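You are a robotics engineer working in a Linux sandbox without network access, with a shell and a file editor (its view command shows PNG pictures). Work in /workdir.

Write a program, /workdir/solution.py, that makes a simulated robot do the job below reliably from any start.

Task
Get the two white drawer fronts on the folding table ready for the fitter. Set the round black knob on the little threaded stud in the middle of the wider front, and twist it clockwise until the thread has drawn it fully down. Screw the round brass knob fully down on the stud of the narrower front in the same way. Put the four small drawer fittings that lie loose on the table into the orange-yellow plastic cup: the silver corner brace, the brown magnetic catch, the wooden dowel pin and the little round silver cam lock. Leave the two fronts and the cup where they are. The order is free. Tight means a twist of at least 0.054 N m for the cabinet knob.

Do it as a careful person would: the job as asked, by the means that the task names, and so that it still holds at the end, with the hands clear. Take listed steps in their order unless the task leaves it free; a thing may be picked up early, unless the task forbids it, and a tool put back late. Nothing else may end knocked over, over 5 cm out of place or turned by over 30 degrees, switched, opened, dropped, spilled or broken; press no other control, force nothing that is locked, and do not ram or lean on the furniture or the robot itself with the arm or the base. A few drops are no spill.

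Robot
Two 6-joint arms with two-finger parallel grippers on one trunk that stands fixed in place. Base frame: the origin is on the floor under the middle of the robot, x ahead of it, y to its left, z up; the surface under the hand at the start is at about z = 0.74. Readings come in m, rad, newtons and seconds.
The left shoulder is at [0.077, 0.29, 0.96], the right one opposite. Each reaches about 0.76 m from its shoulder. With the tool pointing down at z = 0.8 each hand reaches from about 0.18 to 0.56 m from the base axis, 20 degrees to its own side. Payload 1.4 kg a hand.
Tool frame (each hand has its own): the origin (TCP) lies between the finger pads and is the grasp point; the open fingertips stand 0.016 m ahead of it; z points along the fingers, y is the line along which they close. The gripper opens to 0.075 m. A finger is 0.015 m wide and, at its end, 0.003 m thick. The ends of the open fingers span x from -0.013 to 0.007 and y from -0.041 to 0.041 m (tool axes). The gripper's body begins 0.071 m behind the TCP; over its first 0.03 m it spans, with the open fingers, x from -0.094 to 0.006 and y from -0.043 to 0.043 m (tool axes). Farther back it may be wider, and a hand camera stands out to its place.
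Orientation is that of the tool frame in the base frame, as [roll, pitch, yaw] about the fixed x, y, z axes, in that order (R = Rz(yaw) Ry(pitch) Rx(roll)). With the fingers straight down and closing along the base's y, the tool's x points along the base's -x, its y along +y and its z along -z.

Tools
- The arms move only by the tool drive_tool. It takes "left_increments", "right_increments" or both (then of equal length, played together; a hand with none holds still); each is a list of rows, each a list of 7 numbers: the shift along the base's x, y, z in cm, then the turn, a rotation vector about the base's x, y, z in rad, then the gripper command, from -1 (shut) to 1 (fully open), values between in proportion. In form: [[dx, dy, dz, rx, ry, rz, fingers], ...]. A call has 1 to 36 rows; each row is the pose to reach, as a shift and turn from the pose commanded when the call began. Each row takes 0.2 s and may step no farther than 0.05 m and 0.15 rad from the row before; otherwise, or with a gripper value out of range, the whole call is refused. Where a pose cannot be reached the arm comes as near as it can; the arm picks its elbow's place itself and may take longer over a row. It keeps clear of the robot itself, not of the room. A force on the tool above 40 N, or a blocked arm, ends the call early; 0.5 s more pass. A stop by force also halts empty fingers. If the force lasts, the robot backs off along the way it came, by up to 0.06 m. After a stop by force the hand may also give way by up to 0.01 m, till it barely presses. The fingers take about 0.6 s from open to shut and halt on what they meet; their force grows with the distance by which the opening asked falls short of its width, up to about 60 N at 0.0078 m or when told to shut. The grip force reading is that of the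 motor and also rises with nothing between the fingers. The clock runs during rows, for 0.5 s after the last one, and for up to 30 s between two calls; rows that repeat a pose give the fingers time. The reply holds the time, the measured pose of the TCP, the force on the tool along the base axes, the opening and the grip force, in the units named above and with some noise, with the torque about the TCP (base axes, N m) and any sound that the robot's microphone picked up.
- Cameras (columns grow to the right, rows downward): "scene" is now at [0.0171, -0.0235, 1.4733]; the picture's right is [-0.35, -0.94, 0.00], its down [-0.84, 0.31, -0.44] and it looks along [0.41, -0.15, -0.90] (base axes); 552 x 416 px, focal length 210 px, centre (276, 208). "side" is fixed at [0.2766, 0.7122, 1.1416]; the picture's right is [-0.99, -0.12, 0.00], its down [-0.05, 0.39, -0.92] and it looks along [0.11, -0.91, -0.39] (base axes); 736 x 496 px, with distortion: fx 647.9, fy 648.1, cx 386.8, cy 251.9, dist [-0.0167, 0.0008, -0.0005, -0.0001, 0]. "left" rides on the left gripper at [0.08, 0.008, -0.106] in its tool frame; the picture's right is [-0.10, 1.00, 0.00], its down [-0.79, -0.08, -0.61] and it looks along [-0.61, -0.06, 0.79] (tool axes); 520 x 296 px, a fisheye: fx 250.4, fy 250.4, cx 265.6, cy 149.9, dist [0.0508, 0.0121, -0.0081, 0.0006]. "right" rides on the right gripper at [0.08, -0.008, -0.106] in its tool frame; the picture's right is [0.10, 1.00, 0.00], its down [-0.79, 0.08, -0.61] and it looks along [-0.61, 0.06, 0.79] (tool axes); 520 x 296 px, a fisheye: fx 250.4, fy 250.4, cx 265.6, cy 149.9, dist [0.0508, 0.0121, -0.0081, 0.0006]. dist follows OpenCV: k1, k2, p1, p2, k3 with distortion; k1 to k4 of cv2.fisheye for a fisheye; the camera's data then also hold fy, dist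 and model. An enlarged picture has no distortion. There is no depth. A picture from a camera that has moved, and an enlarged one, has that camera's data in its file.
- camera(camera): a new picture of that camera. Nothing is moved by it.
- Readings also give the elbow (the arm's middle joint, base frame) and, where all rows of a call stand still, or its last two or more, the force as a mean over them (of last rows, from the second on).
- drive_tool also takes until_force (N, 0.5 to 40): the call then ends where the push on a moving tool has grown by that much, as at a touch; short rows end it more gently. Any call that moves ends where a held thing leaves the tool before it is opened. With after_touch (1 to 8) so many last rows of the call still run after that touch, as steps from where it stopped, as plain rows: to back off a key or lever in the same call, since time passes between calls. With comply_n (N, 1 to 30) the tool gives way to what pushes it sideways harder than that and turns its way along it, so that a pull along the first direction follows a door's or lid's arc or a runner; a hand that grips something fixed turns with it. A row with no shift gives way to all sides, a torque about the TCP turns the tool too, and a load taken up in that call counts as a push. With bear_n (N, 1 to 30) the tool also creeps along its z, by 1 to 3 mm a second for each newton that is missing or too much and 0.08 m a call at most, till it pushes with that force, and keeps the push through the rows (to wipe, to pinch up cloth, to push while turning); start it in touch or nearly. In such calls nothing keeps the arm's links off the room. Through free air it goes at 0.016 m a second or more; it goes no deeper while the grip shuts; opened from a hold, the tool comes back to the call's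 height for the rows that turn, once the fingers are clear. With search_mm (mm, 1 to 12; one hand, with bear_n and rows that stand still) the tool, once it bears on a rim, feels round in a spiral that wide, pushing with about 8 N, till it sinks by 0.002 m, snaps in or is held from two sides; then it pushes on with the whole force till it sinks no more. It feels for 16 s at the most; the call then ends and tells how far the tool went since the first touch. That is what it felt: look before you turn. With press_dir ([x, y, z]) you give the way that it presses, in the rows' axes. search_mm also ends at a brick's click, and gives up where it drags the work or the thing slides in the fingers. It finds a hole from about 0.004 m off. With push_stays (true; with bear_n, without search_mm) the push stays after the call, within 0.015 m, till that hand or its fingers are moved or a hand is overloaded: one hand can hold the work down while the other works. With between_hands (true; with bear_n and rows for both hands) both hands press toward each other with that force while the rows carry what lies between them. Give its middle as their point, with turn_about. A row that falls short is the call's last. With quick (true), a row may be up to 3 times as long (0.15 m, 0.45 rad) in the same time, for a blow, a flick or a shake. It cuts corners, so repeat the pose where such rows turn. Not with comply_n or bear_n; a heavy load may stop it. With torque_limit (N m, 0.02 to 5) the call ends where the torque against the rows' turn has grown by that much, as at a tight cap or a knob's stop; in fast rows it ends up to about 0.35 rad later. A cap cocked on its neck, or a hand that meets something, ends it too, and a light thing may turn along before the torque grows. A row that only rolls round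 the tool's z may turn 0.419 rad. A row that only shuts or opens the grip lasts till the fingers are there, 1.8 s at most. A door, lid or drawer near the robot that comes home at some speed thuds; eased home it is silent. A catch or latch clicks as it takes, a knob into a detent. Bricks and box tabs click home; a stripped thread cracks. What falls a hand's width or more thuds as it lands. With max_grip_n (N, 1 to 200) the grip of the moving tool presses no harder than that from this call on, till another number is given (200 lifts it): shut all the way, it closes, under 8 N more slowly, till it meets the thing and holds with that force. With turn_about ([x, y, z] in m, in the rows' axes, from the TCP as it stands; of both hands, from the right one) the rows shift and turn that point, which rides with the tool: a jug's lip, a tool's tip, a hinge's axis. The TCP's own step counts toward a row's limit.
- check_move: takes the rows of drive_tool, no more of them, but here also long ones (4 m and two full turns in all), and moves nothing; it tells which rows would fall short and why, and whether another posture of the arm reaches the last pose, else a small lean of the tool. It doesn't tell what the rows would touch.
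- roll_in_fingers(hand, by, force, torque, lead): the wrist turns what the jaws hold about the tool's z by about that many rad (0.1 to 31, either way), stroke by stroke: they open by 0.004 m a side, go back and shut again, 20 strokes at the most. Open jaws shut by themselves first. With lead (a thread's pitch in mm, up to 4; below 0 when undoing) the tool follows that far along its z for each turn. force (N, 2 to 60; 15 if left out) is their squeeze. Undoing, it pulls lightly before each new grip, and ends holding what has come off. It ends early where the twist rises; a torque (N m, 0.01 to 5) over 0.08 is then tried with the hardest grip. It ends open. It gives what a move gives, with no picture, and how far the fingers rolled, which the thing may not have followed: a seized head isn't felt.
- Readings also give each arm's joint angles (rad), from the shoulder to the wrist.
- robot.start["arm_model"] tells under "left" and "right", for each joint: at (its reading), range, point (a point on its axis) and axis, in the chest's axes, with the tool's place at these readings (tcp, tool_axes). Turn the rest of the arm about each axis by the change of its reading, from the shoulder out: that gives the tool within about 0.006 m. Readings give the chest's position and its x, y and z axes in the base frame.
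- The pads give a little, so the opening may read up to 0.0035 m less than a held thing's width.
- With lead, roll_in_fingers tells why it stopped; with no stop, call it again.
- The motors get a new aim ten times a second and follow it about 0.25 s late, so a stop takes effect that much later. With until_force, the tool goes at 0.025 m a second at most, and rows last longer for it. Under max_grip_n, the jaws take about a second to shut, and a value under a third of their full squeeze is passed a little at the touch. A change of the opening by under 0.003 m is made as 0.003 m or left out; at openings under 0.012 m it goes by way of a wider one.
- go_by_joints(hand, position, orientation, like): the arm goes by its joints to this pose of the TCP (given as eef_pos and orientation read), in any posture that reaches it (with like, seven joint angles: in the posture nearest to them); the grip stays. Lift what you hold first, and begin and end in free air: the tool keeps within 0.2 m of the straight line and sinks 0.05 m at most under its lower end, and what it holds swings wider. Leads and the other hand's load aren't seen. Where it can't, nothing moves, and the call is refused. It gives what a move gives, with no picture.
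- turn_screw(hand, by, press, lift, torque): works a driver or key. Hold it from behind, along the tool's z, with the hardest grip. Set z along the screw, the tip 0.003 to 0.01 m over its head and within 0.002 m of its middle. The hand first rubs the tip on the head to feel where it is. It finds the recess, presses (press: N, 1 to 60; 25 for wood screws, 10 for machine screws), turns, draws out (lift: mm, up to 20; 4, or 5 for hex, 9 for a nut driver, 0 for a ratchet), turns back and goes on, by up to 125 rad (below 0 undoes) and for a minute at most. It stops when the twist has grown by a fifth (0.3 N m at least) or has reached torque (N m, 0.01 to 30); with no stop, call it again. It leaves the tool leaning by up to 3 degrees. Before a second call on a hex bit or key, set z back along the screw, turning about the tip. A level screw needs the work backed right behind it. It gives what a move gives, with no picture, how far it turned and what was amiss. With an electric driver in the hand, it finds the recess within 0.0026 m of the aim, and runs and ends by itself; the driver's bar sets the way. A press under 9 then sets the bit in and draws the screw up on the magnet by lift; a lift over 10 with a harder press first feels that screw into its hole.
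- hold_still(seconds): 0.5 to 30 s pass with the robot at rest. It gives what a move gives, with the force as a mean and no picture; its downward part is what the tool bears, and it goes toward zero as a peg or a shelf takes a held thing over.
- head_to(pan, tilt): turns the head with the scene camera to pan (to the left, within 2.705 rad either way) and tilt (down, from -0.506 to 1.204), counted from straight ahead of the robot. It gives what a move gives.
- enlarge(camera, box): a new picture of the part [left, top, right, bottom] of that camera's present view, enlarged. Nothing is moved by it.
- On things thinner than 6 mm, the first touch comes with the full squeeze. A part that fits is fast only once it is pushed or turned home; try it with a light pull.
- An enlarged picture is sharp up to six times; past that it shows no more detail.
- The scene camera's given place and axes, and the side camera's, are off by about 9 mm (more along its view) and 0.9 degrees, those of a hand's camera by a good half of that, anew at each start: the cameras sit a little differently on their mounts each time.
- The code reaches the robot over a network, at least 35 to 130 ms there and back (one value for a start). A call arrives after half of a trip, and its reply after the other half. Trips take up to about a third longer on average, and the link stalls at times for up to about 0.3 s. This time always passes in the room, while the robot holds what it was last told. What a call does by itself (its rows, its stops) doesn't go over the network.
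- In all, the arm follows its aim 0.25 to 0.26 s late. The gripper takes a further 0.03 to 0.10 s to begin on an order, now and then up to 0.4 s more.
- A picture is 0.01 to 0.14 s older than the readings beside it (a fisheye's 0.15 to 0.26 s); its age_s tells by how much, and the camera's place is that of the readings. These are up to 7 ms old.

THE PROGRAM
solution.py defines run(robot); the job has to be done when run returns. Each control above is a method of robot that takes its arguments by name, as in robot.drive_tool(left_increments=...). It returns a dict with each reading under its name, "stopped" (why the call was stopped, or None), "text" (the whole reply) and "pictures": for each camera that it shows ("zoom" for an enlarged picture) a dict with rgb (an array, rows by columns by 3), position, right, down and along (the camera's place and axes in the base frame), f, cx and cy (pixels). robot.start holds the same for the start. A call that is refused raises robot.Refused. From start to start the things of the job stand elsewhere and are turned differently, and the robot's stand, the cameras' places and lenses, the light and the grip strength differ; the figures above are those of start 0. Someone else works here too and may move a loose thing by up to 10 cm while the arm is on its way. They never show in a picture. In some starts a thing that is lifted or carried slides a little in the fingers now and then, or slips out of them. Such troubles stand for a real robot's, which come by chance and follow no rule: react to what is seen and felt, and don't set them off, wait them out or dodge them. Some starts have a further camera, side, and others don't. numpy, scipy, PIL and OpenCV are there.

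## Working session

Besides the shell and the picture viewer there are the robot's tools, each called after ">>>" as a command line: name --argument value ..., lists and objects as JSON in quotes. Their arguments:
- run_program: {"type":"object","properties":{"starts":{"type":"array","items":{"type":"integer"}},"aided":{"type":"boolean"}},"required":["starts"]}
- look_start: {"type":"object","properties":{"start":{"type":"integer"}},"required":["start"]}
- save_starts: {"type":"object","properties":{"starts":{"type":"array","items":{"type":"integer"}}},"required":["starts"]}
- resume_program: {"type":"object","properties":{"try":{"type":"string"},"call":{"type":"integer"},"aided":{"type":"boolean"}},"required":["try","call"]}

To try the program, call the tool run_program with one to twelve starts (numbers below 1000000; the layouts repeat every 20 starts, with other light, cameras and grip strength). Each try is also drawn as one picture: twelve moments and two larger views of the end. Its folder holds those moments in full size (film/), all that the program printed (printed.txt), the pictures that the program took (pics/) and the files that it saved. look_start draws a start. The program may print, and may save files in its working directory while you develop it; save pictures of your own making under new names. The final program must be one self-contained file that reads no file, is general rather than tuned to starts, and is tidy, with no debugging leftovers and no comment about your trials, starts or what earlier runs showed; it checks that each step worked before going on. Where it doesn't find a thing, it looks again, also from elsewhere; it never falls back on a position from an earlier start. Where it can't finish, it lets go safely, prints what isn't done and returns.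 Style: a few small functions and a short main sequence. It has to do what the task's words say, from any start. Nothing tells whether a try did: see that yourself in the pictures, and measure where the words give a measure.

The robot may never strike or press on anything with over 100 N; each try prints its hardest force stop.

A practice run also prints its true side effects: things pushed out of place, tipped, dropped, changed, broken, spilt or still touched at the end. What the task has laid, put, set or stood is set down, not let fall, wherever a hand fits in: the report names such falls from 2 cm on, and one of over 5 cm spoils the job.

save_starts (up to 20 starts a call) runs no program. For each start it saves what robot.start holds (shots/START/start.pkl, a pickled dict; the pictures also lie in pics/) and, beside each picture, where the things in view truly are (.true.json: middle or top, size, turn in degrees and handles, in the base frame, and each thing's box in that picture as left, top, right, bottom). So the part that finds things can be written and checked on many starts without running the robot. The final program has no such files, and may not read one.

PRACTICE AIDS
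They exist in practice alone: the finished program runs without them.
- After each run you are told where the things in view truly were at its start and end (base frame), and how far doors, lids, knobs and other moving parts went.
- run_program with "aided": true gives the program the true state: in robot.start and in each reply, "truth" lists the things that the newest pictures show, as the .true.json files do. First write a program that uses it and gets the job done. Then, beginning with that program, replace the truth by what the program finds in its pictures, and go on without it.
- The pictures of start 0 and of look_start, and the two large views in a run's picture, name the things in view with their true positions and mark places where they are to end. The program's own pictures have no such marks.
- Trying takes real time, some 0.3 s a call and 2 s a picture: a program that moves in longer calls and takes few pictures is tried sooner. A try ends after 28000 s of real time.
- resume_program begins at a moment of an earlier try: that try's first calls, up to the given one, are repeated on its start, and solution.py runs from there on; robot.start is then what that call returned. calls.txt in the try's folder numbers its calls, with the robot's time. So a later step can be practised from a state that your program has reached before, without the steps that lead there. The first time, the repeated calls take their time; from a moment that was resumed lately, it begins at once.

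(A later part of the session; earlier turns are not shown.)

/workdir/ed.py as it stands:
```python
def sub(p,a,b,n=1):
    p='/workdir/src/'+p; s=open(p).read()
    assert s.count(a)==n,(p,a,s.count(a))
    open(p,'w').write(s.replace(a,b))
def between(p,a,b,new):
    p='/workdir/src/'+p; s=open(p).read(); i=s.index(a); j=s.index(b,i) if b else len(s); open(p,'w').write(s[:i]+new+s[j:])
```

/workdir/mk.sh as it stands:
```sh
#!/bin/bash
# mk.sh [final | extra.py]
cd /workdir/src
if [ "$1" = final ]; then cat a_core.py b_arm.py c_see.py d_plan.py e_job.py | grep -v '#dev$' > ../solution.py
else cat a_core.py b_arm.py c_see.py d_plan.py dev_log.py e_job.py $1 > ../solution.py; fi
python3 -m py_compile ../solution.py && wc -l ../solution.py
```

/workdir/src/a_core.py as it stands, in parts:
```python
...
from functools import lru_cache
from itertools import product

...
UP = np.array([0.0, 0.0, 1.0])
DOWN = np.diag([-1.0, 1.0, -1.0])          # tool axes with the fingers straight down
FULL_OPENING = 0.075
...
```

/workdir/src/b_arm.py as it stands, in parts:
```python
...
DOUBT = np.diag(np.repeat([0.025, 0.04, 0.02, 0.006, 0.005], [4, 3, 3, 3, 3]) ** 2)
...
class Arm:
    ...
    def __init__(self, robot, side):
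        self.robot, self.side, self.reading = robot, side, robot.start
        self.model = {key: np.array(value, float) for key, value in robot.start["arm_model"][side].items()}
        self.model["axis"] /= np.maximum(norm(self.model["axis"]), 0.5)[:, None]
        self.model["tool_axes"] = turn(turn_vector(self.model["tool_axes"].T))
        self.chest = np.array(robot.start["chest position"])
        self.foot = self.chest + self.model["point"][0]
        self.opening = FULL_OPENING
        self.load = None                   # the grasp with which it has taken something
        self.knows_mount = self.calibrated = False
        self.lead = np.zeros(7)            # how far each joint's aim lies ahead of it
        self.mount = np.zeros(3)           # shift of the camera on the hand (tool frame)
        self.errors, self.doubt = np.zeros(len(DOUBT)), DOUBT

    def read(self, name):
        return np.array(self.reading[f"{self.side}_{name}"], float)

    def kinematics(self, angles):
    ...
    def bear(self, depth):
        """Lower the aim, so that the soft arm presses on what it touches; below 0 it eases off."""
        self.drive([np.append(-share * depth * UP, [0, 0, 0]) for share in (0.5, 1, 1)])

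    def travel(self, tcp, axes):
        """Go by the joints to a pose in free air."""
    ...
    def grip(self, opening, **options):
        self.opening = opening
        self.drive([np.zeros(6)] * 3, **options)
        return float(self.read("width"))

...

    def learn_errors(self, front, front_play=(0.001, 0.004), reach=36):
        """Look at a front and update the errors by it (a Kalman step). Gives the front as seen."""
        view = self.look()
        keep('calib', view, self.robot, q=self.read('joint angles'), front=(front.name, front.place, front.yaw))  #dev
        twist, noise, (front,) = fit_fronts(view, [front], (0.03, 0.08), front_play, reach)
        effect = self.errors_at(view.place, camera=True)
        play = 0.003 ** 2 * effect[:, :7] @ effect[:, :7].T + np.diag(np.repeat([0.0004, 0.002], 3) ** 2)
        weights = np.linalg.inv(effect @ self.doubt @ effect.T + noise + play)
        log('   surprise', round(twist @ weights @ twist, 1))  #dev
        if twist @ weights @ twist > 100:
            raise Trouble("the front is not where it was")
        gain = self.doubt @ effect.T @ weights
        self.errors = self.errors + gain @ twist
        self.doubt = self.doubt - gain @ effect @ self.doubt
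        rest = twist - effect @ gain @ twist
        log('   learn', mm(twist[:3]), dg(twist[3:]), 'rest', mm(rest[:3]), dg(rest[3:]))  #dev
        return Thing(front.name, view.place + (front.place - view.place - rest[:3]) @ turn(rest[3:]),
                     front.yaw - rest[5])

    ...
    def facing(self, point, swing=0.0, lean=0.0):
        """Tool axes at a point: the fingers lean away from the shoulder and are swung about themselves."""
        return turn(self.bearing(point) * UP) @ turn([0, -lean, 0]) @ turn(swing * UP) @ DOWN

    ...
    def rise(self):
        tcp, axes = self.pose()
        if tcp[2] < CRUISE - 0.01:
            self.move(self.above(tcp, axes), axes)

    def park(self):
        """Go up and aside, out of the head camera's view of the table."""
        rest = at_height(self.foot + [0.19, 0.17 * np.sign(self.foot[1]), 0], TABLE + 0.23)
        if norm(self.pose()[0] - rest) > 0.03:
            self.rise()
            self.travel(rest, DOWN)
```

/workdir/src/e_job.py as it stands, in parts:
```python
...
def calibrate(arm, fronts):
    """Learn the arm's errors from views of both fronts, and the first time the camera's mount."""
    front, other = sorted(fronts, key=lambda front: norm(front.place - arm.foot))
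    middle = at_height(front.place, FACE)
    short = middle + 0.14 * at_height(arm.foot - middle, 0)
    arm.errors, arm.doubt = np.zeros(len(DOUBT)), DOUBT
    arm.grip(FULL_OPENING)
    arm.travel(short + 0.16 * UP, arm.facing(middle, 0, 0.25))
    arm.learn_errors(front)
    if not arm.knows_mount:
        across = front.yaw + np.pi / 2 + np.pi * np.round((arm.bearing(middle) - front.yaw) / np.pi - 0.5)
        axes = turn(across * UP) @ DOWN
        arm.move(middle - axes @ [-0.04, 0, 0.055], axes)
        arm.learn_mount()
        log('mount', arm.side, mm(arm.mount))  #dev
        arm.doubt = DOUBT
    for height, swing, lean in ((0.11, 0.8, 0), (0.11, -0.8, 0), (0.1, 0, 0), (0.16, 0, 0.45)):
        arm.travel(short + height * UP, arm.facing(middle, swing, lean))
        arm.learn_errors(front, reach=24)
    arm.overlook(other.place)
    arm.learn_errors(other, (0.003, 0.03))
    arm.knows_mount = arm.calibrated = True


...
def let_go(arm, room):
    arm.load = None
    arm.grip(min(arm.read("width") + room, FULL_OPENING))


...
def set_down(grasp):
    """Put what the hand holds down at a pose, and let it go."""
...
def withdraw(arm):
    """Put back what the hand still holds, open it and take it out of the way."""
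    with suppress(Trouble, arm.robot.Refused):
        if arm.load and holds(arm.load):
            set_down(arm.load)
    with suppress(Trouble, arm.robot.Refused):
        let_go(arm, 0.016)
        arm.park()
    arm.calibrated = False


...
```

```bash
cd /workdir && cat src/d_plan.py
```

```text
# ---------------------------------------------------------------- choosing poses

STAND = Thing("stand", TABLE * UP)         # the plate that carries the arms; they keep room for an open hand from it


@dataclass
class Grasp:
    """A pose of an arm's TCP at a thing, the thing's width between the fingers and their opening round it."""
    arm: Arm
    thing: Thing
    tcp: np.ndarray
    axes: np.ndarray
    width: float
    opening: float

    def adjust_to(self, seen):
        """Go along with the thing to where it is seen."""
        turning = turn((seen.yaw - self.thing.yaw) * UP * (not seen.round))
        self.tcp = seen.place + turning @ (self.tcp - self.thing.place)
        self.thing, self.axes = seen, turning @ self.axes

    def held(self):
        """Points of the thing (tool frame)."""
        origin, axes = frame(self.thing)
        return (np.vstack(SHAPES[self.thing.name]) @ axes.T + origin - self.tcp) @ self.axes

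    def landings(self):
        """(cost, lean, tilt) for the leans of the hand in which the knob in it stands or lies at rest."""
        upright = frame(self.thing)[1][:, 2] @ self.axes
        standing = np.arctan2(-upright[0], -upright[2])
        for tilt in np.sign(standing) * postures(self.thing.name):
            lean = np.clip(standing - tilt, *LEANS)
            if abs(standing - tilt - lean) < 0.2:
                yield 1.5 * abs(tilt) + 4 * abs(standing - tilt - lean), lean, tilt


@lru_cache
def hand_points(opening):
    """Points on the fingers, the gripper's body, the wrist and, as the last twelve, the camera (tool frame)."""
    back, share, outer, side = np.array(list(product(np.linspace(0, 0.087, 13), np.linspace(0, 1, 6),
                                                     (0, 1), (-1, 1)))).T
    width = np.interp(back, [0, 0.05, 0.07, 0.087], [0.015, 0.05, 0.072, 0.1])
    thickness = np.interp(back, [0, 0.028, 0.065], [0.003, 0.008, 0.0235])
    fingers = np.column_stack([0.007 - share * width, side * (opening / 2 + outer * thickness), 0.016 - back])
    body = list(product(np.linspace(-0.094, 0.006, 6), np.linspace(-0.045, 0.045, 7), (-0.073, -0.1)))
    wrist = list(product((-0.09, 0), (-0.04, 0.04), (-0.14, -0.18, -0.22)))
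    camera = np.array(list(product((-0.016, 0.016), (-0.024, 0, 0.024), (-0.03, 0)))) @ turn([0, -0.66, 0]).T
    return np.vstack([fingers, body, wrist, camera + [0.08, 0, -0.106]])


def clearance(points, things):
    """The least distance from points of the hand to the things, or from its camera to the table."""
    return np.min([points[..., -12:, 2].min(-1) - TABLE, *(thing.distance(points).min(-1) for thing in things)], 0)


def obstacles(thing, things):
    """All but a thing itself and what it rests on."""
    studs = [Thing("stud", at_height(things[front].place, FACE)) for front in FRONT_OF.values()]
    others = [other for other in things.values() if other.name != thing.name and other.distance(thing.place) > 1e-4]
    return studs + others


def underside(points):
    return at_height((points.min(0) + points.max(0)) / 2, points[:, 2].min())


def crowding(room):
    """The cost of having little room."""
    return 150 * np.maximum(0.008 - room, 0) + 600 * np.maximum(0.004 - room, 0)


def cheapest(choices, things, height, outward=0.0):
    """Of these (cost, grasp) pairs, the best one that is in reach from a height above and clear of the things."""
    best, least = None, np.inf
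    for cost, grasp in sorted(choices, key=lambda choice: choice[0]):
        if cost >= least:
            break
        arm = grasp.arm
        tcps = grasp.tcp + outward * unit(at_height(grasp.tcp - arm.foot, 0)) + np.outer([0, height], UP)
        if arm.span(tcps, grasp.axes).max() < LONGEST_SPAN + 0.005:
            descent = grasp.tcp + np.outer([0, 0.02, 0.04, 0.06], UP)
            room = min(clearance(descent[:, None] + hand_points(grasp.opening) @ grasp.axes.T, things).min(),
                       STAND.distance(grasp.tcp + hand_points(FULL_OPENING) @ grasp.axes.T).min() - 0.004)
            cost += crowding(room)
            if cost < least and room > -0.003 and all(arm.reaches(tcp, grasp.axes) for tcp in tcps):
                best, least = grasp, cost
    if best is None:
        raise Trouble("there is no clear way to it")
    return best


def leaning(yaw, lean, roll=0.0):
    return turn(yaw * UP) @ turn([roll, 0, 0]) @ turn([0, -lean, 0]) @ DOWN


def pinches(arm, part):
    """(cost, yaw of the hand, width between the fingers, place on the part) for the ways to pinch a fitting."""
    length, width, _ = part.size
    if part.round:
        return [(abs(swing) / 5, arm.bearing(part.place) + swing, width, np.zeros(3)) for swing in np.linspace(-2, 2, 11)]
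    aside, stations = 0, (0, -0.014, 0.014) if length > 0.03 else (0,)
    if part.name == "brace":
        aside, width, stations = (0.006 * np.sin(part.tilt), 0.012, (0.006,)) if part.tilt else (0, width, (-0.012,))
    across = [(2 * abs(skew) + 0.7 * (station != stations[0]), part.yaw + flip + skew, width, (station, aside, 0))
              for flip, skew, station in product((0, np.pi), (0, -0.25, 0.25), stations)]
    return across + [(0.6, part.yaw + quarter, length, (0, aside, 0)) for quarter in (-np.pi / 2, np.pi / 2)]


def fitting_grasps(arm, part):
    """(cost, grasp) for the ways to take a fitting, with the fingertips on what it lies on."""
    leans = np.radians(np.arange(-30, 51, 5))
    for (cost, yaw, width, target), lean, roll in product(pinches(arm, part), leans, (0, -0.2, 0.2)):
        axes = leaning(yaw, lean, roll)
        ahead = 0.006 * np.sin(lean) - np.copysign(0.007, lean) * np.cos(lean)
        tcp = part.to_world(target) + turn(yaw * UP) @ [ahead, 0, 0] - axes @ TIP_CORNERS[int(lean < 0)]
        for room in (0.026, 0.014):
            yield (cost + max(lean, -2 * lean) + 2 * abs(roll) + 20 * (0.026 - room),
                   Grasp(arm, part, tcp + abs(roll) * (width + room + 0.006) / 2 * UP, axes, width, width + room))


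def screwing_grasps(arm, knob):
    """(cost, grasp) for the ways to take a standing knob by its head, on the tool's axis."""
    for swing, room in product(np.linspace(-1.8, 1.8, 13), (0.028, 0.014)):
        yield (abs(swing) / 3 + 20 * (0.028 - room),
               Grasp(arm, knob, knob.place + KNOB_GRIP * UP, arm.facing(knob.place, swing), KNOB_WIDTH, KNOB_WIDTH + room))


def fetching_grasps(arm, knob):
    """(cost, grasp) for the ways to take a fallen or far knob by its head, so as to stand it up elsewhere."""
    origin, knob_axes = frame(knob)
    head = origin + 0.022 * knob_axes[:, 2]
    ways = product(np.arange(0, 4, 0.25), [0]) if knob.round else product((1, 3), (0, -0.3, 0.3, -0.6, 0.6))
    for (quarter, skew), lean, room in product(ways, np.linspace(*LEANS, 17)[1:], (0.026, 0.014)):
        axes = leaning(knob.yaw + quarter * np.pi / 2 + skew, lean)
        height = -(TIP_CORNERS @ axes[2]).min()
        tcp = head + axes[:, 2] * (knob.place[2] + height - head[2]) / axes[2, 2]
        grasp = Grasp(arm, knob, tcp, axes, KNOB_WIDTH, KNOB_WIDTH + room)
        cost = 6 * abs(skew) + abs(lean) / 2 + 3 * max(lean - 0.6, 0) + 20 * (0.026 - room)
        yield cost + min(grasp.landings(), default=[np.inf])[0], grasp


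def plan_grasp(arms, grasps, thing, goal, things):
    """The best grasp of a thing that is to be carried to a goal."""
    choices = []
    for arm in arms:
        far = 2 * norm(thing.place - arm.foot) + 10 * max(norm((goal - arm.foot)[:2]) - 0.62, 0)
        choices += [(cost + far, grasp) for cost, grasp in grasps(arm, thing)]
    return cheapest(choices, obstacles(thing, things), HOVER, 0.008)


def plan_release(grasp, cup, fronts, filled):
    """The pose that brings a held fitting low into the cup, clear of its wall and beside the places filled."""
    arm, held, choices = grasp.arm, grasp.held(), []
    hand = np.vstack([held, hand_points(grasp.width + RELEASE_ROOM)])
    spots = np.vstack([grid(z * UP, 0.007, (9, 9)) for z in (0.008, 0.012, 0.017, 0.023, 0.029, 0.034)])
    spots = spots[norm(spots[:, :2]) < 0.03]
    costs = 20 * spots[:, 2] + 80 * np.maximum(spots[:, 2] - 0.017, 0) + 3 * norm(spots[:, :2])
    costs += sum(10 * np.maximum(0.018 - norm((spots - other)[:, :2]), 0) for other in filled)
    for swing, lean in product(np.linspace(-0.9, 0.9, 7), np.radians(np.arange(8, 61, 4))):
        axes = arm.facing(cup.place, swing, lean)
        tcps = cup.place + spots - underside(held @ axes.T)
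        near = np.maximum(arm.span(tcps, axes), arm.span(tcps + CUP_ENTRY * UP, axes)) < LONGEST_SPAN
        if near.any():
            placed = tcps[near, None] + hand @ axes.T
            totals = costs[near] + 2 * crowding(np.minimum(abs(cup.distance(placed)).min(1), clearance(placed, fronts)))
            choices.append((totals.min() + (lean + abs(swing) / 2) / 3,
                            replace(grasp, tcp=tcps[near][totals.argmin()], axes=axes)))
    return cheapest(choices, [], CUP_ENTRY)


def plan_landing(grasp, front, screwer, things):
    """The pose that puts a fetched knob down on its front, near the screwing arm and upright if it can."""
    spots = front.to_world(np.array(list(product((-0.38, -0.25, 0.25, 0.38), (-0.2, 0.2), [1]))) * front.size)
    choices = []
    for spot, swing, (cost, lean, tilt) in product(spots, np.linspace(-1.8, 1.8, 9), grasp.landings()):
        yaw = grasp.arm.bearing(spot) + swing
        knob, axes = Thing(grasp.thing.name, spot, yaw + np.copysign(np.pi / 2, tilt), abs(tilt)), leaning(yaw, lean)
        cost += abs(abs(swing) - 1.35 * bool(tilt)) / 3 + 20 * max(norm((spot - screwer.foot)[:2]) - 0.42, 0)
        choices.append((cost, replace(grasp, thing=knob, tcp=spot - underside(grasp.held() @ axes.T), axes=axes)))
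    return cheapest(choices, obstacles(knob, things), HOVER)


def swing_range(arm, stud):
    """The widest range of swings, from high to low, that the upright hand can go through on a stud."""
    swings = np.linspace(1.8, -1.8, 19)
    free = [arm.reaches(stud + 0.04 * UP, arm.facing(stud, swing), spare=1) for swing in swings]
    runs, _ = ndimage.label(free)
    lengths = np.bincount(runs, minlength=2)[1:]
    if lengths.max() < 4:
        raise Trouble("the stud is out of reach")
    return swings[runs == lengths.argmax() + 1][[0, -1]]
```

```bash
cd /workdir && python3 - <<'E'
from ed import *
sub('b_arm.py','''        self.errors, self.doubt = np.zeros(len(DOUBT)), DOUBT

    def read''','''        self.errors, self.doubt = np.zeros(len(DOUBT)), DOUBT
        self.trusted = self.errors         # the errors as of the last whole calibration
        self.first_swings = cycle((0, 0.4, -0.4))

    def read''')
sub('b_arm.py','''            self.rise()
            self.travel(rest, DOWN)''','''            try:
                self.rise()
            except Trouble:
                self.bear(-0.06)
            self.travel(rest, DOWN)''')
sub('b_arm.py','front_play=(0.001, 0.004), reach=36):','front_play=(0.001, 0.004), reach=36, most_surprise=100):')
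sub('b_arm.py','if twist @ weights @ twist > 100:','if twist @ weights @ twist > most_surprise:')
sub('a_core.py','from itertools import product','from itertools import cycle, product')
sub('e_job.py','''    arm.errors, arm.doubt = np.zeros(len(DOUBT)), DOUBT
    arm.grip(FULL_OPENING)
    arm.travel(short + 0.16 * UP, arm.facing(middle, 0, 0.25))
    arm.learn_errors(front)''','''    arm.doubt = DOUBT
    arm.grip(FULL_OPENING)
    arm.travel(short + 0.16 * UP, arm.facing(middle, next(arm.first_swings), 0.25))
    arm.learn_errors(front, most_surprise=18)''')
sub('e_job.py','''    arm.knows_mount = arm.calibrated = True''','''    arm.trusted, arm.knows_mount, arm.calibrated = arm.errors, True, True''')
sub('e_job.py','''            set_down(arm.load)
    with suppress(Trouble, arm.robot.Refused):
        let_go(arm, 0.016)
        arm.park()
    arm.calibrated = False
''','''            set_down(arm.load)
    arm.errors, arm.calibrated = arm.trusted, False
    with suppress(Trouble, arm.robot.Refused):
        let_go(arm, 0.016)
        arm.park()
''')
E
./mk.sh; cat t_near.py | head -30
```

```text
1451 ../solution.py
from ld import *
import time,types,sys
r=types.SimpleNamespace(start=pickle.load(open('shots/0/start.pkl','rb'))); arms=[Arm(r,'left'),Arm(r,'right')]
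def corners(t):
    if t.name=='cup': return t.place+lathe((54,5))
    return t.to_world(np.array(list(product(np.linspace(-.5,.5,12),np.linspace(-.5,.5,8),(.3,))))*t.size)
def gap(a,b):
    if b.name=='cup': a,b=b,a
    if a.name=='cup': return (norm((corners(b)-a.place)[:,:2]).min()-0.054)
    return min(a.outside(corners(b)).min(),b.outside(corners(a)).min())
def show(W,n):
    t=time.time()
    try:
        g=plan_grasp(arms,fitting_grasps,W[n],W['cup'].place,W) if n in FITTINGS else plan_grasp([min(arms,key=lambda a:norm(a.foot-W[FRONT_OF[n]].place))],screwing_grasps,W[n],W[FRONT_OF[n]].place,W)
        pts=(g.tcp+np.outer(np.linspace(0,.08,17),UP))[:,None]+hand_points(g.opening)@g.axes.T
        c,who=min((o.distance(pts).min(),o.name) for o in obstacles(W[n],W))
        tip=(g.tcp+g.axes@[0,0,.016]-W[n].place)@turn(W[n].yaw*UP)
        s=f"{n:10} {g.arm.side:5} z {dg(g.axes[:2,2])} y {g.axes[:,1].round(2)} at {mm(tip[:2])} open {g.opening*1000:.0f} clr {c*1000:.1f} {who}"
    except Trouble as e: s=f'{n} {e}'; c=-1
    return c,s+f' {time.time()-t:.1f}s'
if __name__=='__main__':
  W=world('start16'); W['cup'].place[:2]=.510,-.108; W['dowel']=Thing('dowel',np.array([.475,-.048,TABLE]),np.radians(-3)); print(show(W,'dowel')[1])
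  rng=np.random.default_rng(int(sys.argv[2])); N=0; cs=[]
  while N<int(sys.argv[1]):
    st=rng.integers(20); W=world(f'start{st}'); m=rng.choice([*FITTINGS,*FITTINGS,'cup','cup',*FRONT_OF,*FRONT_OF.values()]); a=rng.uniform(0,7); W[m].place=W[m].place+rng.uniform(.05,.1)*np.array([np.cos(a),np.sin(a),0]); W[m].yaw+=rng.uniform(-.15,.15)
    g,who=min((gap(o,W[m]),o.name) for o in W.values() if o is not W[m])
    if g<0.002 or corners(W[m])[:,0].min()<.19: continue
    N+=1
    if g>0.035: cs.append(1); continue
    todo=[n for n in (*FITTINGS,*FRONT_OF) if n==m or gap(W[n],W[m])<.035]
```

>>> run_program --starts '[200,201,203,204,206,207,210,211,212,214,216,219]' --aided true

```text
start 200: the program ran to its end; ended at 789 s after 411 calls; force stops 0; side effects: none; picture: runs/025_start200/film.png
truly, at the start (base frame, m): deep drawer front middle [0.41, -0.16, 0.749], turned 90.0 degrees; small drawer front middle [0.4, 0.14, 0.749], turned 90.0 degrees; corner brace middle [0.54, -0.2, 0.746], turned 0.0 degrees; parts cup middle [0.56, -0.01, 0.77], turned 0.0 degrees; magnetic catch middle [0.54, -0.13, 0.746], turned 0.0 degrees; dowel pin middle [0.53, 0.11, 0.745], turned 0.0 degrees; cam lock middle [0.53, 0.18, 0.746], turned 0.0 degrees; cabinet knob middle [0.27, -0.1, 0.754], turned 0.0 degrees; cabinet knob middle [0.27, 0.08, 0.754], turned 0.0 degrees
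truly, at the end (base frame, m): deep drawer front middle [0.408, -0.156, 0.749], turned 88.0 degrees; small drawer front middle [0.408, 0.143, 0.749], turned 87.0 degrees; corner brace middle [0.571, -0.008, 0.762], turned 25.0 degrees; parts cup middle [0.56, -0.01, 0.77], turned 0.0 degrees; magnetic catch middle [0.562, 0.007, 0.75], turned 14.0 degrees; dowel pin middle [0.566, -0.019, 0.749], turned -24.0 degrees; cam lock middle [0.581, -0.025, 0.76], turned -10.0 degrees; cabinet knob middle [0.408, -0.156, 0.774], turned 79.0 degrees; cabinet knob middle [0.408, 0.143, 0.774], turned 120.0 degrees; sash brush middle [0.491, -0.7, 0.748], turned 0.0 degrees
truly, parts that move: heat pump remote power button slides from 0 (shut) to 3 (open) mm: -0 at the start, -0 to -0 on the way, -0 at the end; heat pump remote warmer button slides from 0 (shut) to 3 (open) mm: -0 at the start, -0 to -0 on the way, -0 at the end; heat pump remote cooler button slides from 0 (shut) to 3 (open) mm: -0 at the start, -0 to -0 on the way, -0 at the end; left nail slides from 0 (shut) to 26 (open) mm: 0 at the start, 0 to 0 on the way, 0 at the end
Done.

start 201: the program ran to its end; ended at 877 s after 463 calls; force stops 0; side effects: none; picture: runs/025_start201/film.png
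truly, at the start (base frame, m): deep drawer front middle [0.46, -0.11, 0.749], turned 90.0 degrees; small drawer front middle [0.45, 0.19, 0.749], turned 90.0 degrees; corner brace middle [0.59, -0.15, 0.746], turned 0.0 degrees; parts cup middle [0.61, 0.04, 0.77], turned 0.0 degrees; magnetic catch middle [0.59, -0.08, 0.746], turned 0.0 degrees; dowel pin middle [0.58, 0.16, 0.745], turned 0.0 degrees; cam lock middle [0.58, 0.23, 0.746], turned 0.0 degrees; cabinet knob middle [0.32, 0.13, 0.754], turned 0.0 degrees; cabinet knob middle [0.32, -0.05, 0.754], turned 0.0 degrees; sash brush middle [0.541, -0.65, 0.748], turned 0.0 degrees
truly, at the end (base frame, m): deep drawer front middle [0.457, -0.107, 0.749], turned 87.0 degrees; small drawer front middle [0.447, 0.194, 0.749], turned 87.0 degrees; corner brace middle [0.614, 0.067, 0.761], turned -6.0 degrees; parts cup middle [0.61, 0.04, 0.77], turned 0.0 degrees; magnetic catch middle [0.615, 0.042, 0.75], turned 43.0 degrees; dowel pin middle [0.603, 0.064, 0.75], turned 30.0 degrees; cam lock middle [0.634, 0.032, 0.75], turned 14.0 degrees; cabinet knob middle [0.447, 0.194, 0.774], turned 115.0 degrees; sash brush middle [0.541, -0.65, 0.748], turned 0.0 degrees
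truly, parts that move: heat pump remote power button slides from 0 (shut) to 3 (open) mm: -0 at the start, -0 to -0 on the way, -0 at the end; left nail slides from 0 (shut) to 26 (open) mm: 0 at the start, 0 to 0 on the way, 0 at the end; heat pump remote warmer button slides from 0 (shut) to 3 (open) mm: -0 at the start, -0 to -0 on the way, -0 at the end; heat pump remote cooler button slides from 0 (shut) to 3 (open) mm: -0 at the start, -0 to -0 on the way, -0 at the end
cam lock: the cam lock is not where it was
Done.

start 203: the program ran to its end; ended at 771 s after 423 calls; force stops 0; side effects: none; picture: runs/025_start203/film.png
truly, at the start (base frame, m): deep drawer front middle [0.41, -0.16, 0.749], turned 90.0 degrees; small drawer front middle [0.4, 0.14, 0.749], turned 90.0 degrees; corner brace middle [0.54, -0.2, 0.746], turned 0.0 degrees; parts cup middle [0.56, -0.01, 0.77], turned 0.0 degrees; magnetic catch middle [0.54, -0.13, 0.746], turned 0.0 degrees; dowel pin middle [0.53, 0.11, 0.745], turned 0.0 degrees; cam lock middle [0.53, 0.18, 0.746], turned 0.0 degrees; cabinet knob middle [0.27, 0.08, 0.754], turned 0.0 degrees; cabinet knob middle [0.27, -0.1, 0.754], turned 0.0 degrees
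truly, at the end (base frame, m): deep drawer front middle [0.414, -0.152, 0.749], turned 87.0 degrees; small drawer front middle [0.405, 0.146, 0.749], turned 87.0 degrees; corner brace middle [0.586, 0.017, 0.763], turned 45.0 degrees; parts cup middle [0.572, 0.005, 0.77], turned 0.0 degrees; magnetic catch middle [0.577, 0.027, 0.75], turned -12.0 degrees; dowel pin middle [0.556, 0.006, 0.749], turned -38.0 degrees; cam lock middle [0.587, -0.004, 0.75], turned -20.0 degrees; cabinet knob middle [0.405, 0.146, 0.774], turned 121.0 degrees; sash brush middle [0.491, -0.7, 0.748], turned 0.0 degrees; cabinet knob middle [0.414, -0.152, 0.774], turned 78.0 degrees; claw hammer middle [0.62, -0.416, 0.754], turned 12.0 degrees
truly, parts that move: heat pump remote power button slides from 0 (shut) to 3 (open) mm: -0 at the start, -0 to -0 on the way, -0 at the end; middle nail slides from 0 (shut) to 26 (open) mm: 0 at the start, 0 to 0 on the way, 0 at the end
Done.

start 204: the program ran to its end; ended at 855 s after 468 calls; force stops 0; side effects: cam lock was let fall 2 cm into its place; picture: runs/025_start204/film.png
truly, at the start (base frame, m): deep drawer front middle [0.46, -0.26, 0.749], turned 90.0 degrees; small drawer front middle [0.45, 0.04, 0.749], turned 90.0 degrees; corner brace middle [0.59, -0.3, 0.746], turned 0.0 degrees; parts cup middle [0.61, -0.11, 0.77], turned 0.0 degrees; magnetic catch middle [0.59, -0.23, 0.746], turned 0.0 degrees; dowel pin middle [0.58, 0.01, 0.745], turned 0.0 degrees; cam lock middle [0.58, 0.08, 0.746], turned 0.0 degrees; cabinet knob middle [0.32, -0.02, 0.754], turned 0.0 degrees; cabinet knob middle [0.32, -0.2, 0.754], turned 0.0 degrees
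truly, at the end (base frame, m): deep drawer front middle [0.46, -0.258, 0.749], turned 89.0 degrees; small drawer front middle [0.451, 0.046, 0.749], turned 86.0 degrees; corner brace middle [0.643, -0.104, 0.763], turned 20.0 degrees; parts cup middle [0.625, -0.111, 0.77], turned -1.0 degrees; magnetic catch middle [0.624, -0.112, 0.75], turned 8.0 degrees; dowel pin middle [0.64, -0.09, 0.748], turned -33.0 degrees; cam lock middle [0.655, -0.115, 0.75], turned -98.0 degrees; cabinet knob middle [0.46, -0.258, 0.774], turned 86.0 degrees
truly, parts that move: middle nail slides from 0 (shut) to 26 (open) mm: 0 at the start, 0 to 0 on the way, 0 at the end; heat pump remote power button slides from 0 (shut) to 3 (open) mm: -0 at the start, -0 to -0 on the way, -0 at the end; heat pump remote warmer button slides from 0 (shut) to 3 (open) mm: -0 at the start, -0 to -0 on the way, -0 at the end; heat pump remote cooler button slides from 0 (shut) to 3 (open) mm: -0 at the start, -0 to -0 on the way, -0 at the end
dowel: the dowel is not where it was
Done.

start 206: the program ran to its end; ended at 819 s after 447 calls; force stops 0; side effects: none; picture: runs/025_start206/film.png
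truly, at the start (base frame, m): deep drawer front middle [0.41, -0.16, 0.749], turned 90.0 degrees; small drawer front middle [0.4, 0.14, 0.749], turned 90.0 degrees; corner brace middle [0.54, -0.2, 0.746], turned 0.0 degrees; parts cup middle [0.56, -0.01, 0.77], turned 0.0 degrees; magnetic catch middle [0.54, -0.13, 0.746], turned 0.0 degrees; dowel pin middle [0.53, 0.11, 0.745], turned 0.0 degrees; cam lock middle [0.53, 0.18, 0.746], turned 0.0 degrees; cabinet knob middle [0.27, 0.08, 0.754], turned 0.0 degrees; cabinet knob middle [0.27, -0.1, 0.754], turned 0.0 degrees; sash brush middle [0.491, -0.7, 0.748], turned 0.0 degrees
truly, at the end (base frame, m): deep drawer front middle [0.411, -0.16, 0.749], turned 85.0 degrees; small drawer front middle [0.405, 0.139, 0.749], turned 87.0 degrees; corner brace middle [0.566, -0.002, 0.77], turned 29.0 degrees; parts cup middle [0.56, -0.01, 0.77], turned 0.0 degrees; magnetic catch middle [0.571, 0.002, 0.756], turned 35.0 degrees; dowel pin middle [0.567, -0.022, 0.75], turned -17.0 degrees; cam lock middle [0.59, -0.006, 0.752], turned 2.0 degrees; cabinet knob middle [0.411, -0.16, 0.774], turned 75.0 degrees; cabinet knob middle [0.405, 0.139, 0.774], turned 121.0 degrees; sash brush middle [0.491, -0.7, 0.748], turned 0.0 degrees; claw hammer middle [0.62, -0.416, 0.754], turned 12.0 degrees
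truly, parts that move: left nail slides from 0 (shut) to 26 (open) mm: 0 at the start, 0 to 0 on the way, 0 at the end; middle nail slides from 0 (shut) to 26 (open) mm: 0 at the start, 0 to 0 on the way, 0 at the end; heat pump remote power button slides from 0 (shut) to 3 (open) mm: -0 at the start, -0 to -0 on the way, -0 at the end; heat pump remote warmer button slides from 0 (shut) to 3 (open) mm: -0 at the start, -0 to -0 on the way, -0 at the end; heat pump remote cooler button slides from 0 (shut) to 3 (open) mm: -0 at the start, -0 to -0 on the way, -0 at the end
dowel: the front's edges are not where they were
Done.

start 207: the program ran to its end; ended at 787 s after 417 calls; force stops 0; side effects: none; picture: runs/025_start207/film.png
truly, at the start (base frame, m): deep drawer front middle [0.41, -0.26, 0.749], turned 90.0 degrees; small drawer front middle [0.4, 0.04, 0.749], turned 90.0 degrees; corner brace middle [0.54, -0.3, 0.746], turned 0.0 degrees; parts cup middle [0.56, -0.11, 0.77], turned 0.0 degrees; magnetic catch middle [0.54, -0.23, 0.746], turned 0.0 degrees; dowel pin middle [0.53, 0.01, 0.745], turned 0.0 degrees; cam lock middle [0.53, 0.08, 0.746], turned 0.0 degrees; cabinet knob middle [0.27, -0.02, 0.754], turned 0.0 degrees; cabinet knob middle [0.27, -0.2, 0.754], turned 0.0 degrees
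truly, at the end (base frame, m): deep drawer front middle [0.409, -0.258, 0.749], turned 85.0 degrees; small drawer front middle [0.401, 0.042, 0.749], turned 88.0 degrees; corner brace middle [0.574, -0.106, 0.763], turned 14.0 degrees; parts cup middle [0.562, -0.11, 0.77], turned 0.0 degrees; magnetic catch middle [0.563, -0.093, 0.752], turned 24.0 degrees; dowel pin middle [0.565, -0.115, 0.749], turned 21.0 degrees; cam lock middle [0.579, -0.123, 0.75], turned -25.0 degrees; cabinet knob middle [0.409, -0.258, 0.774], turned 80.0 degrees
truly, parts that move: heat pump remote power button slides from 0 (shut) to 3 (open) mm: -0 at the start, -0 to -0 on the way, -0 at the end
Done.

start 210: the program ran to its end; ended at 820 s after 429 calls; force stops 0; side effects: none; picture: runs/025_start210/film.png
truly, at the start (base frame, m): deep drawer front middle [0.41, -0.21, 0.749], turned 90.0 degrees; small drawer front middle [0.4, 0.09, 0.749], turned 90.0 degrees; corner brace middle [0.54, -0.25, 0.746], turned 0.0 degrees; parts cup middle [0.56, -0.06, 0.77], turned 0.0 degrees; magnetic catch middle [0.54, -0.18, 0.746], turned 0.0 degrees; dowel pin middle [0.53, 0.06, 0.745], turned 0.0 degrees; cam lock middle [0.53, 0.13, 0.746], turned 0.0 degrees; cabinet knob middle [0.27, 0.03, 0.754], turned 0.0 degrees; cabinet knob middle [0.27, -0.15, 0.754], turned 0.0 degrees
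truly, at the end (base frame, m): deep drawer front middle [0.411, -0.206, 0.749], turned 88.0 degrees; small drawer front middle [0.407, 0.098, 0.749], turned 88.0 degrees; corner brace middle [0.575, -0.049, 0.763], turned 28.0 degrees; parts cup middle [0.561, -0.059, 0.77], turned 0.0 degrees; magnetic catch middle [0.569, -0.049, 0.75], turned 28.0 degrees; dowel pin middle [0.564, -0.083, 0.749], turned 6.0 degrees; cam lock middle [0.578, -0.083, 0.76], turned 26.0 degrees; cabinet knob middle [0.411, -0.206, 0.774], turned 80.0 degrees; cabinet knob middle [0.407, 0.098, 0.774], turned 121.0 degrees; sash brush middle [0.491, -0.75, 0.748], turned 0.0 degrees
truly, parts that move: heat pump remote power button slides from 0 (shut) to 3 (open) mm: -0 at the start, -0 to -0 on the way, -0 at the end; heat pump remote warmer button slides from 0 (shut) to 3 (open) mm: -0 at the start, -0 to -0 on the way, -0 at the end; heat pump remote cooler button slides from 0 (shut) to 3 (open) mm: -0 at the start, -0 to -0 on the way, -0 at the end; left nail slides from 0 (shut) to 26 (open) mm: 0 at the start, 0 to 0 on the way, 0 at the end
Done.

start 211: the program ran to its end; ended at 1009 s after 612 calls; force stops 0; side effects: none; picture: runs/025_start211/film.png
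truly, at the start (base frame, m): deep drawer front middle [0.51, -0.11, 0.749], turned 90.0 degrees; small drawer front middle [0.5, 0.19, 0.749], turned 90.0 degrees; corner brace middle [0.64, -0.15, 0.746], turned 0.0 degrees; parts cup middle [0.66, 0.04, 0.77], turned 0.0 degrees; magnetic catch middle [0.64, -0.08, 0.746], turned 0.0 degrees; dowel pin middle [0.63, 0.16, 0.745], turned 0.0 degrees; cam lock middle [0.63, 0.23, 0.746], turned 0.0 degrees; cabinet knob middle [0.37, 0.13, 0.754], turned 0.0 degrees; cabinet knob middle [0.37, -0.05, 0.754], turned 0.0 degrees
truly, at the end (base frame, m): deep drawer front middle [0.511, -0.11, 0.749], turned 89.0 degrees; small drawer front middle [0.501, 0.195, 0.749], turned 86.0 degrees; corner brace middle [0.678, 0.02, 0.755], turned 53.0 degrees; parts cup middle [0.656, 0.034, 0.77], turned 1.0 degrees; magnetic catch middle [0.651, 0.053, 0.75], turned 4.0 degrees; dowel pin middle [0.667, 0.042, 0.749], turned 9.0 degrees; cam lock middle [0.645, 0.007, 0.752], turned -127.0 degrees; cabinet knob middle [0.501, 0.195, 0.774], turned 114.0 degrees
truly, parts that move: left nail slides from 0 (shut) to 26 (open) mm: 0 at the start, 0 to 0 on the way, 0 at the end; middle nail slides from 0 (shut) to 26 (open) mm: 0 at the start, 0 to 0 on the way, 0 at the end; heat pump remote power button slides from 0 (shut) to 3 (open) mm: -0 at the start, -0 to -0 on the way, -0 at the end; heat pump remote warmer button slides from 0 (shut) to 3 (open) mm: -0 at the start, -0 to -0 on the way, -0 at the end; heat pump remote cooler button slides from 0 (shut) to 3 (open) mm: -0 at the start, -0 to -0 on the way, -0 at the end
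Done.

start 212: the program ran to its end; ended at 769 s after 455 calls; force stops 0; side effects: magnetic catch was let fall 3 cm into its place; picture: runs/025_start212/film.png
truly, at the start (base frame, m): deep drawer front middle [0.51, -0.11, 0.749], turned 90.0 degrees; small drawer front middle [0.5, 0.19, 0.749], turned 90.0 degrees; corner brace middle [0.64, -0.15, 0.746], turned 0.0 degrees; parts cup middle [0.66, 0.04, 0.77], turned 0.0 degrees; magnetic catch middle [0.64, -0.08, 0.746], turned 0.0 degrees; dowel pin middle [0.63, 0.16, 0.745], turned 0.0 degrees; cam lock middle [0.63, 0.23, 0.746], turned 0.0 degrees; cabinet knob middle [0.37, 0.13, 0.754], turned 0.0 degrees; cabinet knob middle [0.37, -0.05, 0.754], turned 0.0 degrees
truly, at the end (base frame, m): deep drawer front middle [0.506, -0.109, 0.749], turned 87.0 degrees; small drawer front middle [0.503, 0.197, 0.749], turned 86.0 degrees; corner brace middle [0.667, 0.05, 0.758], turned -43.0 degrees; parts cup middle [0.657, 0.037, 0.77], turned 1.0 degrees; magnetic catch middle [0.64, 0.052, 0.75], turned 47.0 degrees; dowel pin middle [0.67, 0.028, 0.749], turned -26.0 degrees; cam lock middle [0.681, 0.024, 0.76], turned -16.0 degrees; cabinet knob middle [0.503, 0.197, 0.774], turned 76.0 degrees
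truly, parts that move: middle nail slides from 0 (shut) to 26 (open) mm: 0 at the start, 0 to 0 on the way, 0 at the end; left nail slides from 0 (shut) to 26 (open) mm: 0 at the start, 0 to 0 on the way, 0 at the end; heat pump remote power button slides from 0 (shut) to 3 (open) mm: -0 at the start, -0 to -0 on the way, -0 at the end; heat pump remote warmer button slides from 0 (shut) to 3 (open) mm: -0 at the start, -0 to -0 on the way, -0 at the end; heat pump remote cooler button slides from 0 (shut) to 3 (open) mm: -0 at the start, -0 to -0 on the way, -0 at the end
Done.

start 214: the program ran to its end; ended at 1039 s after 574 calls; force stops 0; side effects: cam lock was let fall 3 cm into its place; picture: runs/025_start214/film.png
truly, at the start (base frame, m): deep drawer front middle [0.46, -0.26, 0.749], turned 90.0 degrees; small drawer front middle [0.45, 0.04, 0.749], turned 90.0 degrees; corner brace middle [0.59, -0.3, 0.746], turned 0.0 degrees; parts cup middle [0.61, -0.11, 0.77], turned 0.0 degrees; magnetic catch middle [0.59, -0.23, 0.746], turned 0.0 degrees; dowel pin middle [0.58, 0.01, 0.745], turned 0.0 degrees; cam lock middle [0.58, 0.08, 0.746], turned 0.0 degrees; cabinet knob middle [0.32, -0.02, 0.754], turned 0.0 degrees; cabinet knob middle [0.32, -0.2, 0.754], turned 0.0 degrees
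truly, at the end (base frame, m): deep drawer front middle [0.461, -0.259, 0.749], turned 88.0 degrees; small drawer front middle [0.452, 0.046, 0.749], turned 86.0 degrees; corner brace middle [0.645, -0.101, 0.763], turned 18.0 degrees; parts cup middle [0.628, -0.108, 0.77], turned 2.0 degrees; magnetic catch middle [0.634, -0.092, 0.75], turned 1.0 degrees; dowel pin middle [0.635, -0.108, 0.749], turned 11.0 degrees; cam lock middle [0.655, -0.115, 0.752], turned -169.0 degrees; cabinet knob middle [0.461, -0.259, 0.774], turned 86.0 degrees
truly, parts that move: left nail slides from 0 (shut) to 26 (open) mm: 0 at the start, 0 to 0 on the way, 0 at the end; middle nail slides from 0 (shut) to 26 (open) mm: 0 at the start, 0 to 0 on the way, 0 at the end; heat pump remote power button slides from 0 (shut) to 3 (open) mm: -0 at the start, -0 to -0 on the way, -0 at the end; heat pump remote warmer button slides from 0 (shut) to 3 (open) mm: -0 at the start, -0 to -0 on the way, -0 at the end; heat pump remote cooler button slides from 0 (shut) to 3 (open) mm: -0 at the start, -0 to -0 on the way, -0 at the end
brass knob: the thread has not taken
Done.

start 216: the program ran to its end; ended at 1098 s after 584 calls; force stops 0; side effects: none; picture: runs/025_start216/film.png
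truly, at the start (base frame, m): deep drawer front middle [0.36, -0.26, 0.749], turned 90.0 degrees; small drawer front middle [0.35, 0.04, 0.749], turned 90.0 degrees; corner brace middle [0.49, -0.3, 0.746], turned 0.0 degrees; parts cup middle [0.51, -0.11, 0.77], turned 0.0 degrees; magnetic catch middle [0.49, -0.23, 0.746], turned 0.0 degrees; dowel pin middle [0.48, 0.01, 0.745], turned 0.0 degrees; cam lock middle [0.48, 0.08, 0.746], turned 0.0 degrees; cabinet knob middle [0.22, -0.02, 0.754], turned 0.0 degrees; cabinet knob middle [0.22, -0.2, 0.754], turned 0.0 degrees
truly, at the end (base frame, m): deep drawer front middle [0.36, -0.26, 0.749], turned 90.0 degrees; small drawer front middle [0.349, 0.043, 0.749], turned 85.0 degrees; corner brace middle [0.504, -0.108, 0.75], turned 16.0 degrees; parts cup middle [0.511, -0.106, 0.77], turned 1.0 degrees; magnetic catch middle [0.509, -0.087, 0.752], turned 19.0 degrees; dowel pin middle [0.513, -0.133, 0.749], turned 2.0 degrees; cam lock middle [0.528, -0.131, 0.76], turned 27.0 degrees; cabinet knob middle [0.22, -0.2, 0.754], turned 0.0 degrees; claw hammer middle [0.57, -0.516, 0.754], turned 12.0 degrees; sash brush middle [0.441, -0.8, 0.748], turned 0.0 degrees
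truly, parts that move: heat pump remote power button slides from 0 (shut) to 3 (open) mm: -0 at the start, -0 to -0 on the way, -0 at the end
black knob: the black knob is not where it was
black knob: the black knob is not where it was
black knob: the black knob is not where it was
black knob: the black knob is not where it was
black knob: the black knob is not where it was
black knob: the black knob is not where it was
Not done: black knob.

start 219: the program ran to its end; ended at 865 s after 450 calls; force stops 0; side effects: none; picture: runs/025_start219/film.png
truly, at the start (base frame, m): deep drawer front middle [0.36, -0.26, 0.749], turned 90.0 degrees; small drawer front middle [0.35, 0.04, 0.749], turned 90.0 degrees; corner brace middle [0.49, -0.3, 0.746], turned 0.0 degrees; parts cup middle [0.51, -0.11, 0.77], turned 0.0 degrees; magnetic catch middle [0.49, -0.23, 0.746], turned 0.0 degrees; dowel pin middle [0.48, 0.01, 0.745], turned 0.0 degrees; cam lock middle [0.48, 0.08, 0.746], turned 0.0 degrees; cabinet knob middle [0.22, -0.02, 0.754], turned 0.0 degrees; cabinet knob middle [0.22, -0.2, 0.754], turned 0.0 degrees
truly, at the end (base frame, m): deep drawer front middle [0.36, -0.26, 0.749], turned 88.0 degrees; small drawer front middle [0.352, 0.043, 0.749], turned 87.0 degrees; corner brace middle [0.517, -0.107, 0.763], turned 3.0 degrees; parts cup middle [0.512, -0.112, 0.77], turned 0.0 degrees; magnetic catch middle [0.5, -0.1, 0.752], turned 26.0 degrees; dowel pin middle [0.521, -0.123, 0.749], turned -51.0 degrees; cam lock middle [0.531, -0.132, 0.76], turned -24.0 degrees; cabinet knob middle [0.36, -0.26, 0.774], turned 78.0 degrees; claw hammer middle [0.57, -0.516, 0.754], turned 12.0 degrees
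truly, parts that move: heat pump remote power button slides from 0 (shut) to 3 (open) mm: -0 at the start, -0 to -0 on the way, -0 at the end; heat pump remote warmer button slides from 0 (shut) to 3 (open) mm: -0 at the start, -0 to -0 on the way, -0 at the end; heat pump remote cooler button slides from 0 (shut) to 3 (open) mm: -0 at the start, -0 to -0 on the way, -0 at the end
cam lock: the cam lock is not where it was
Done.
```

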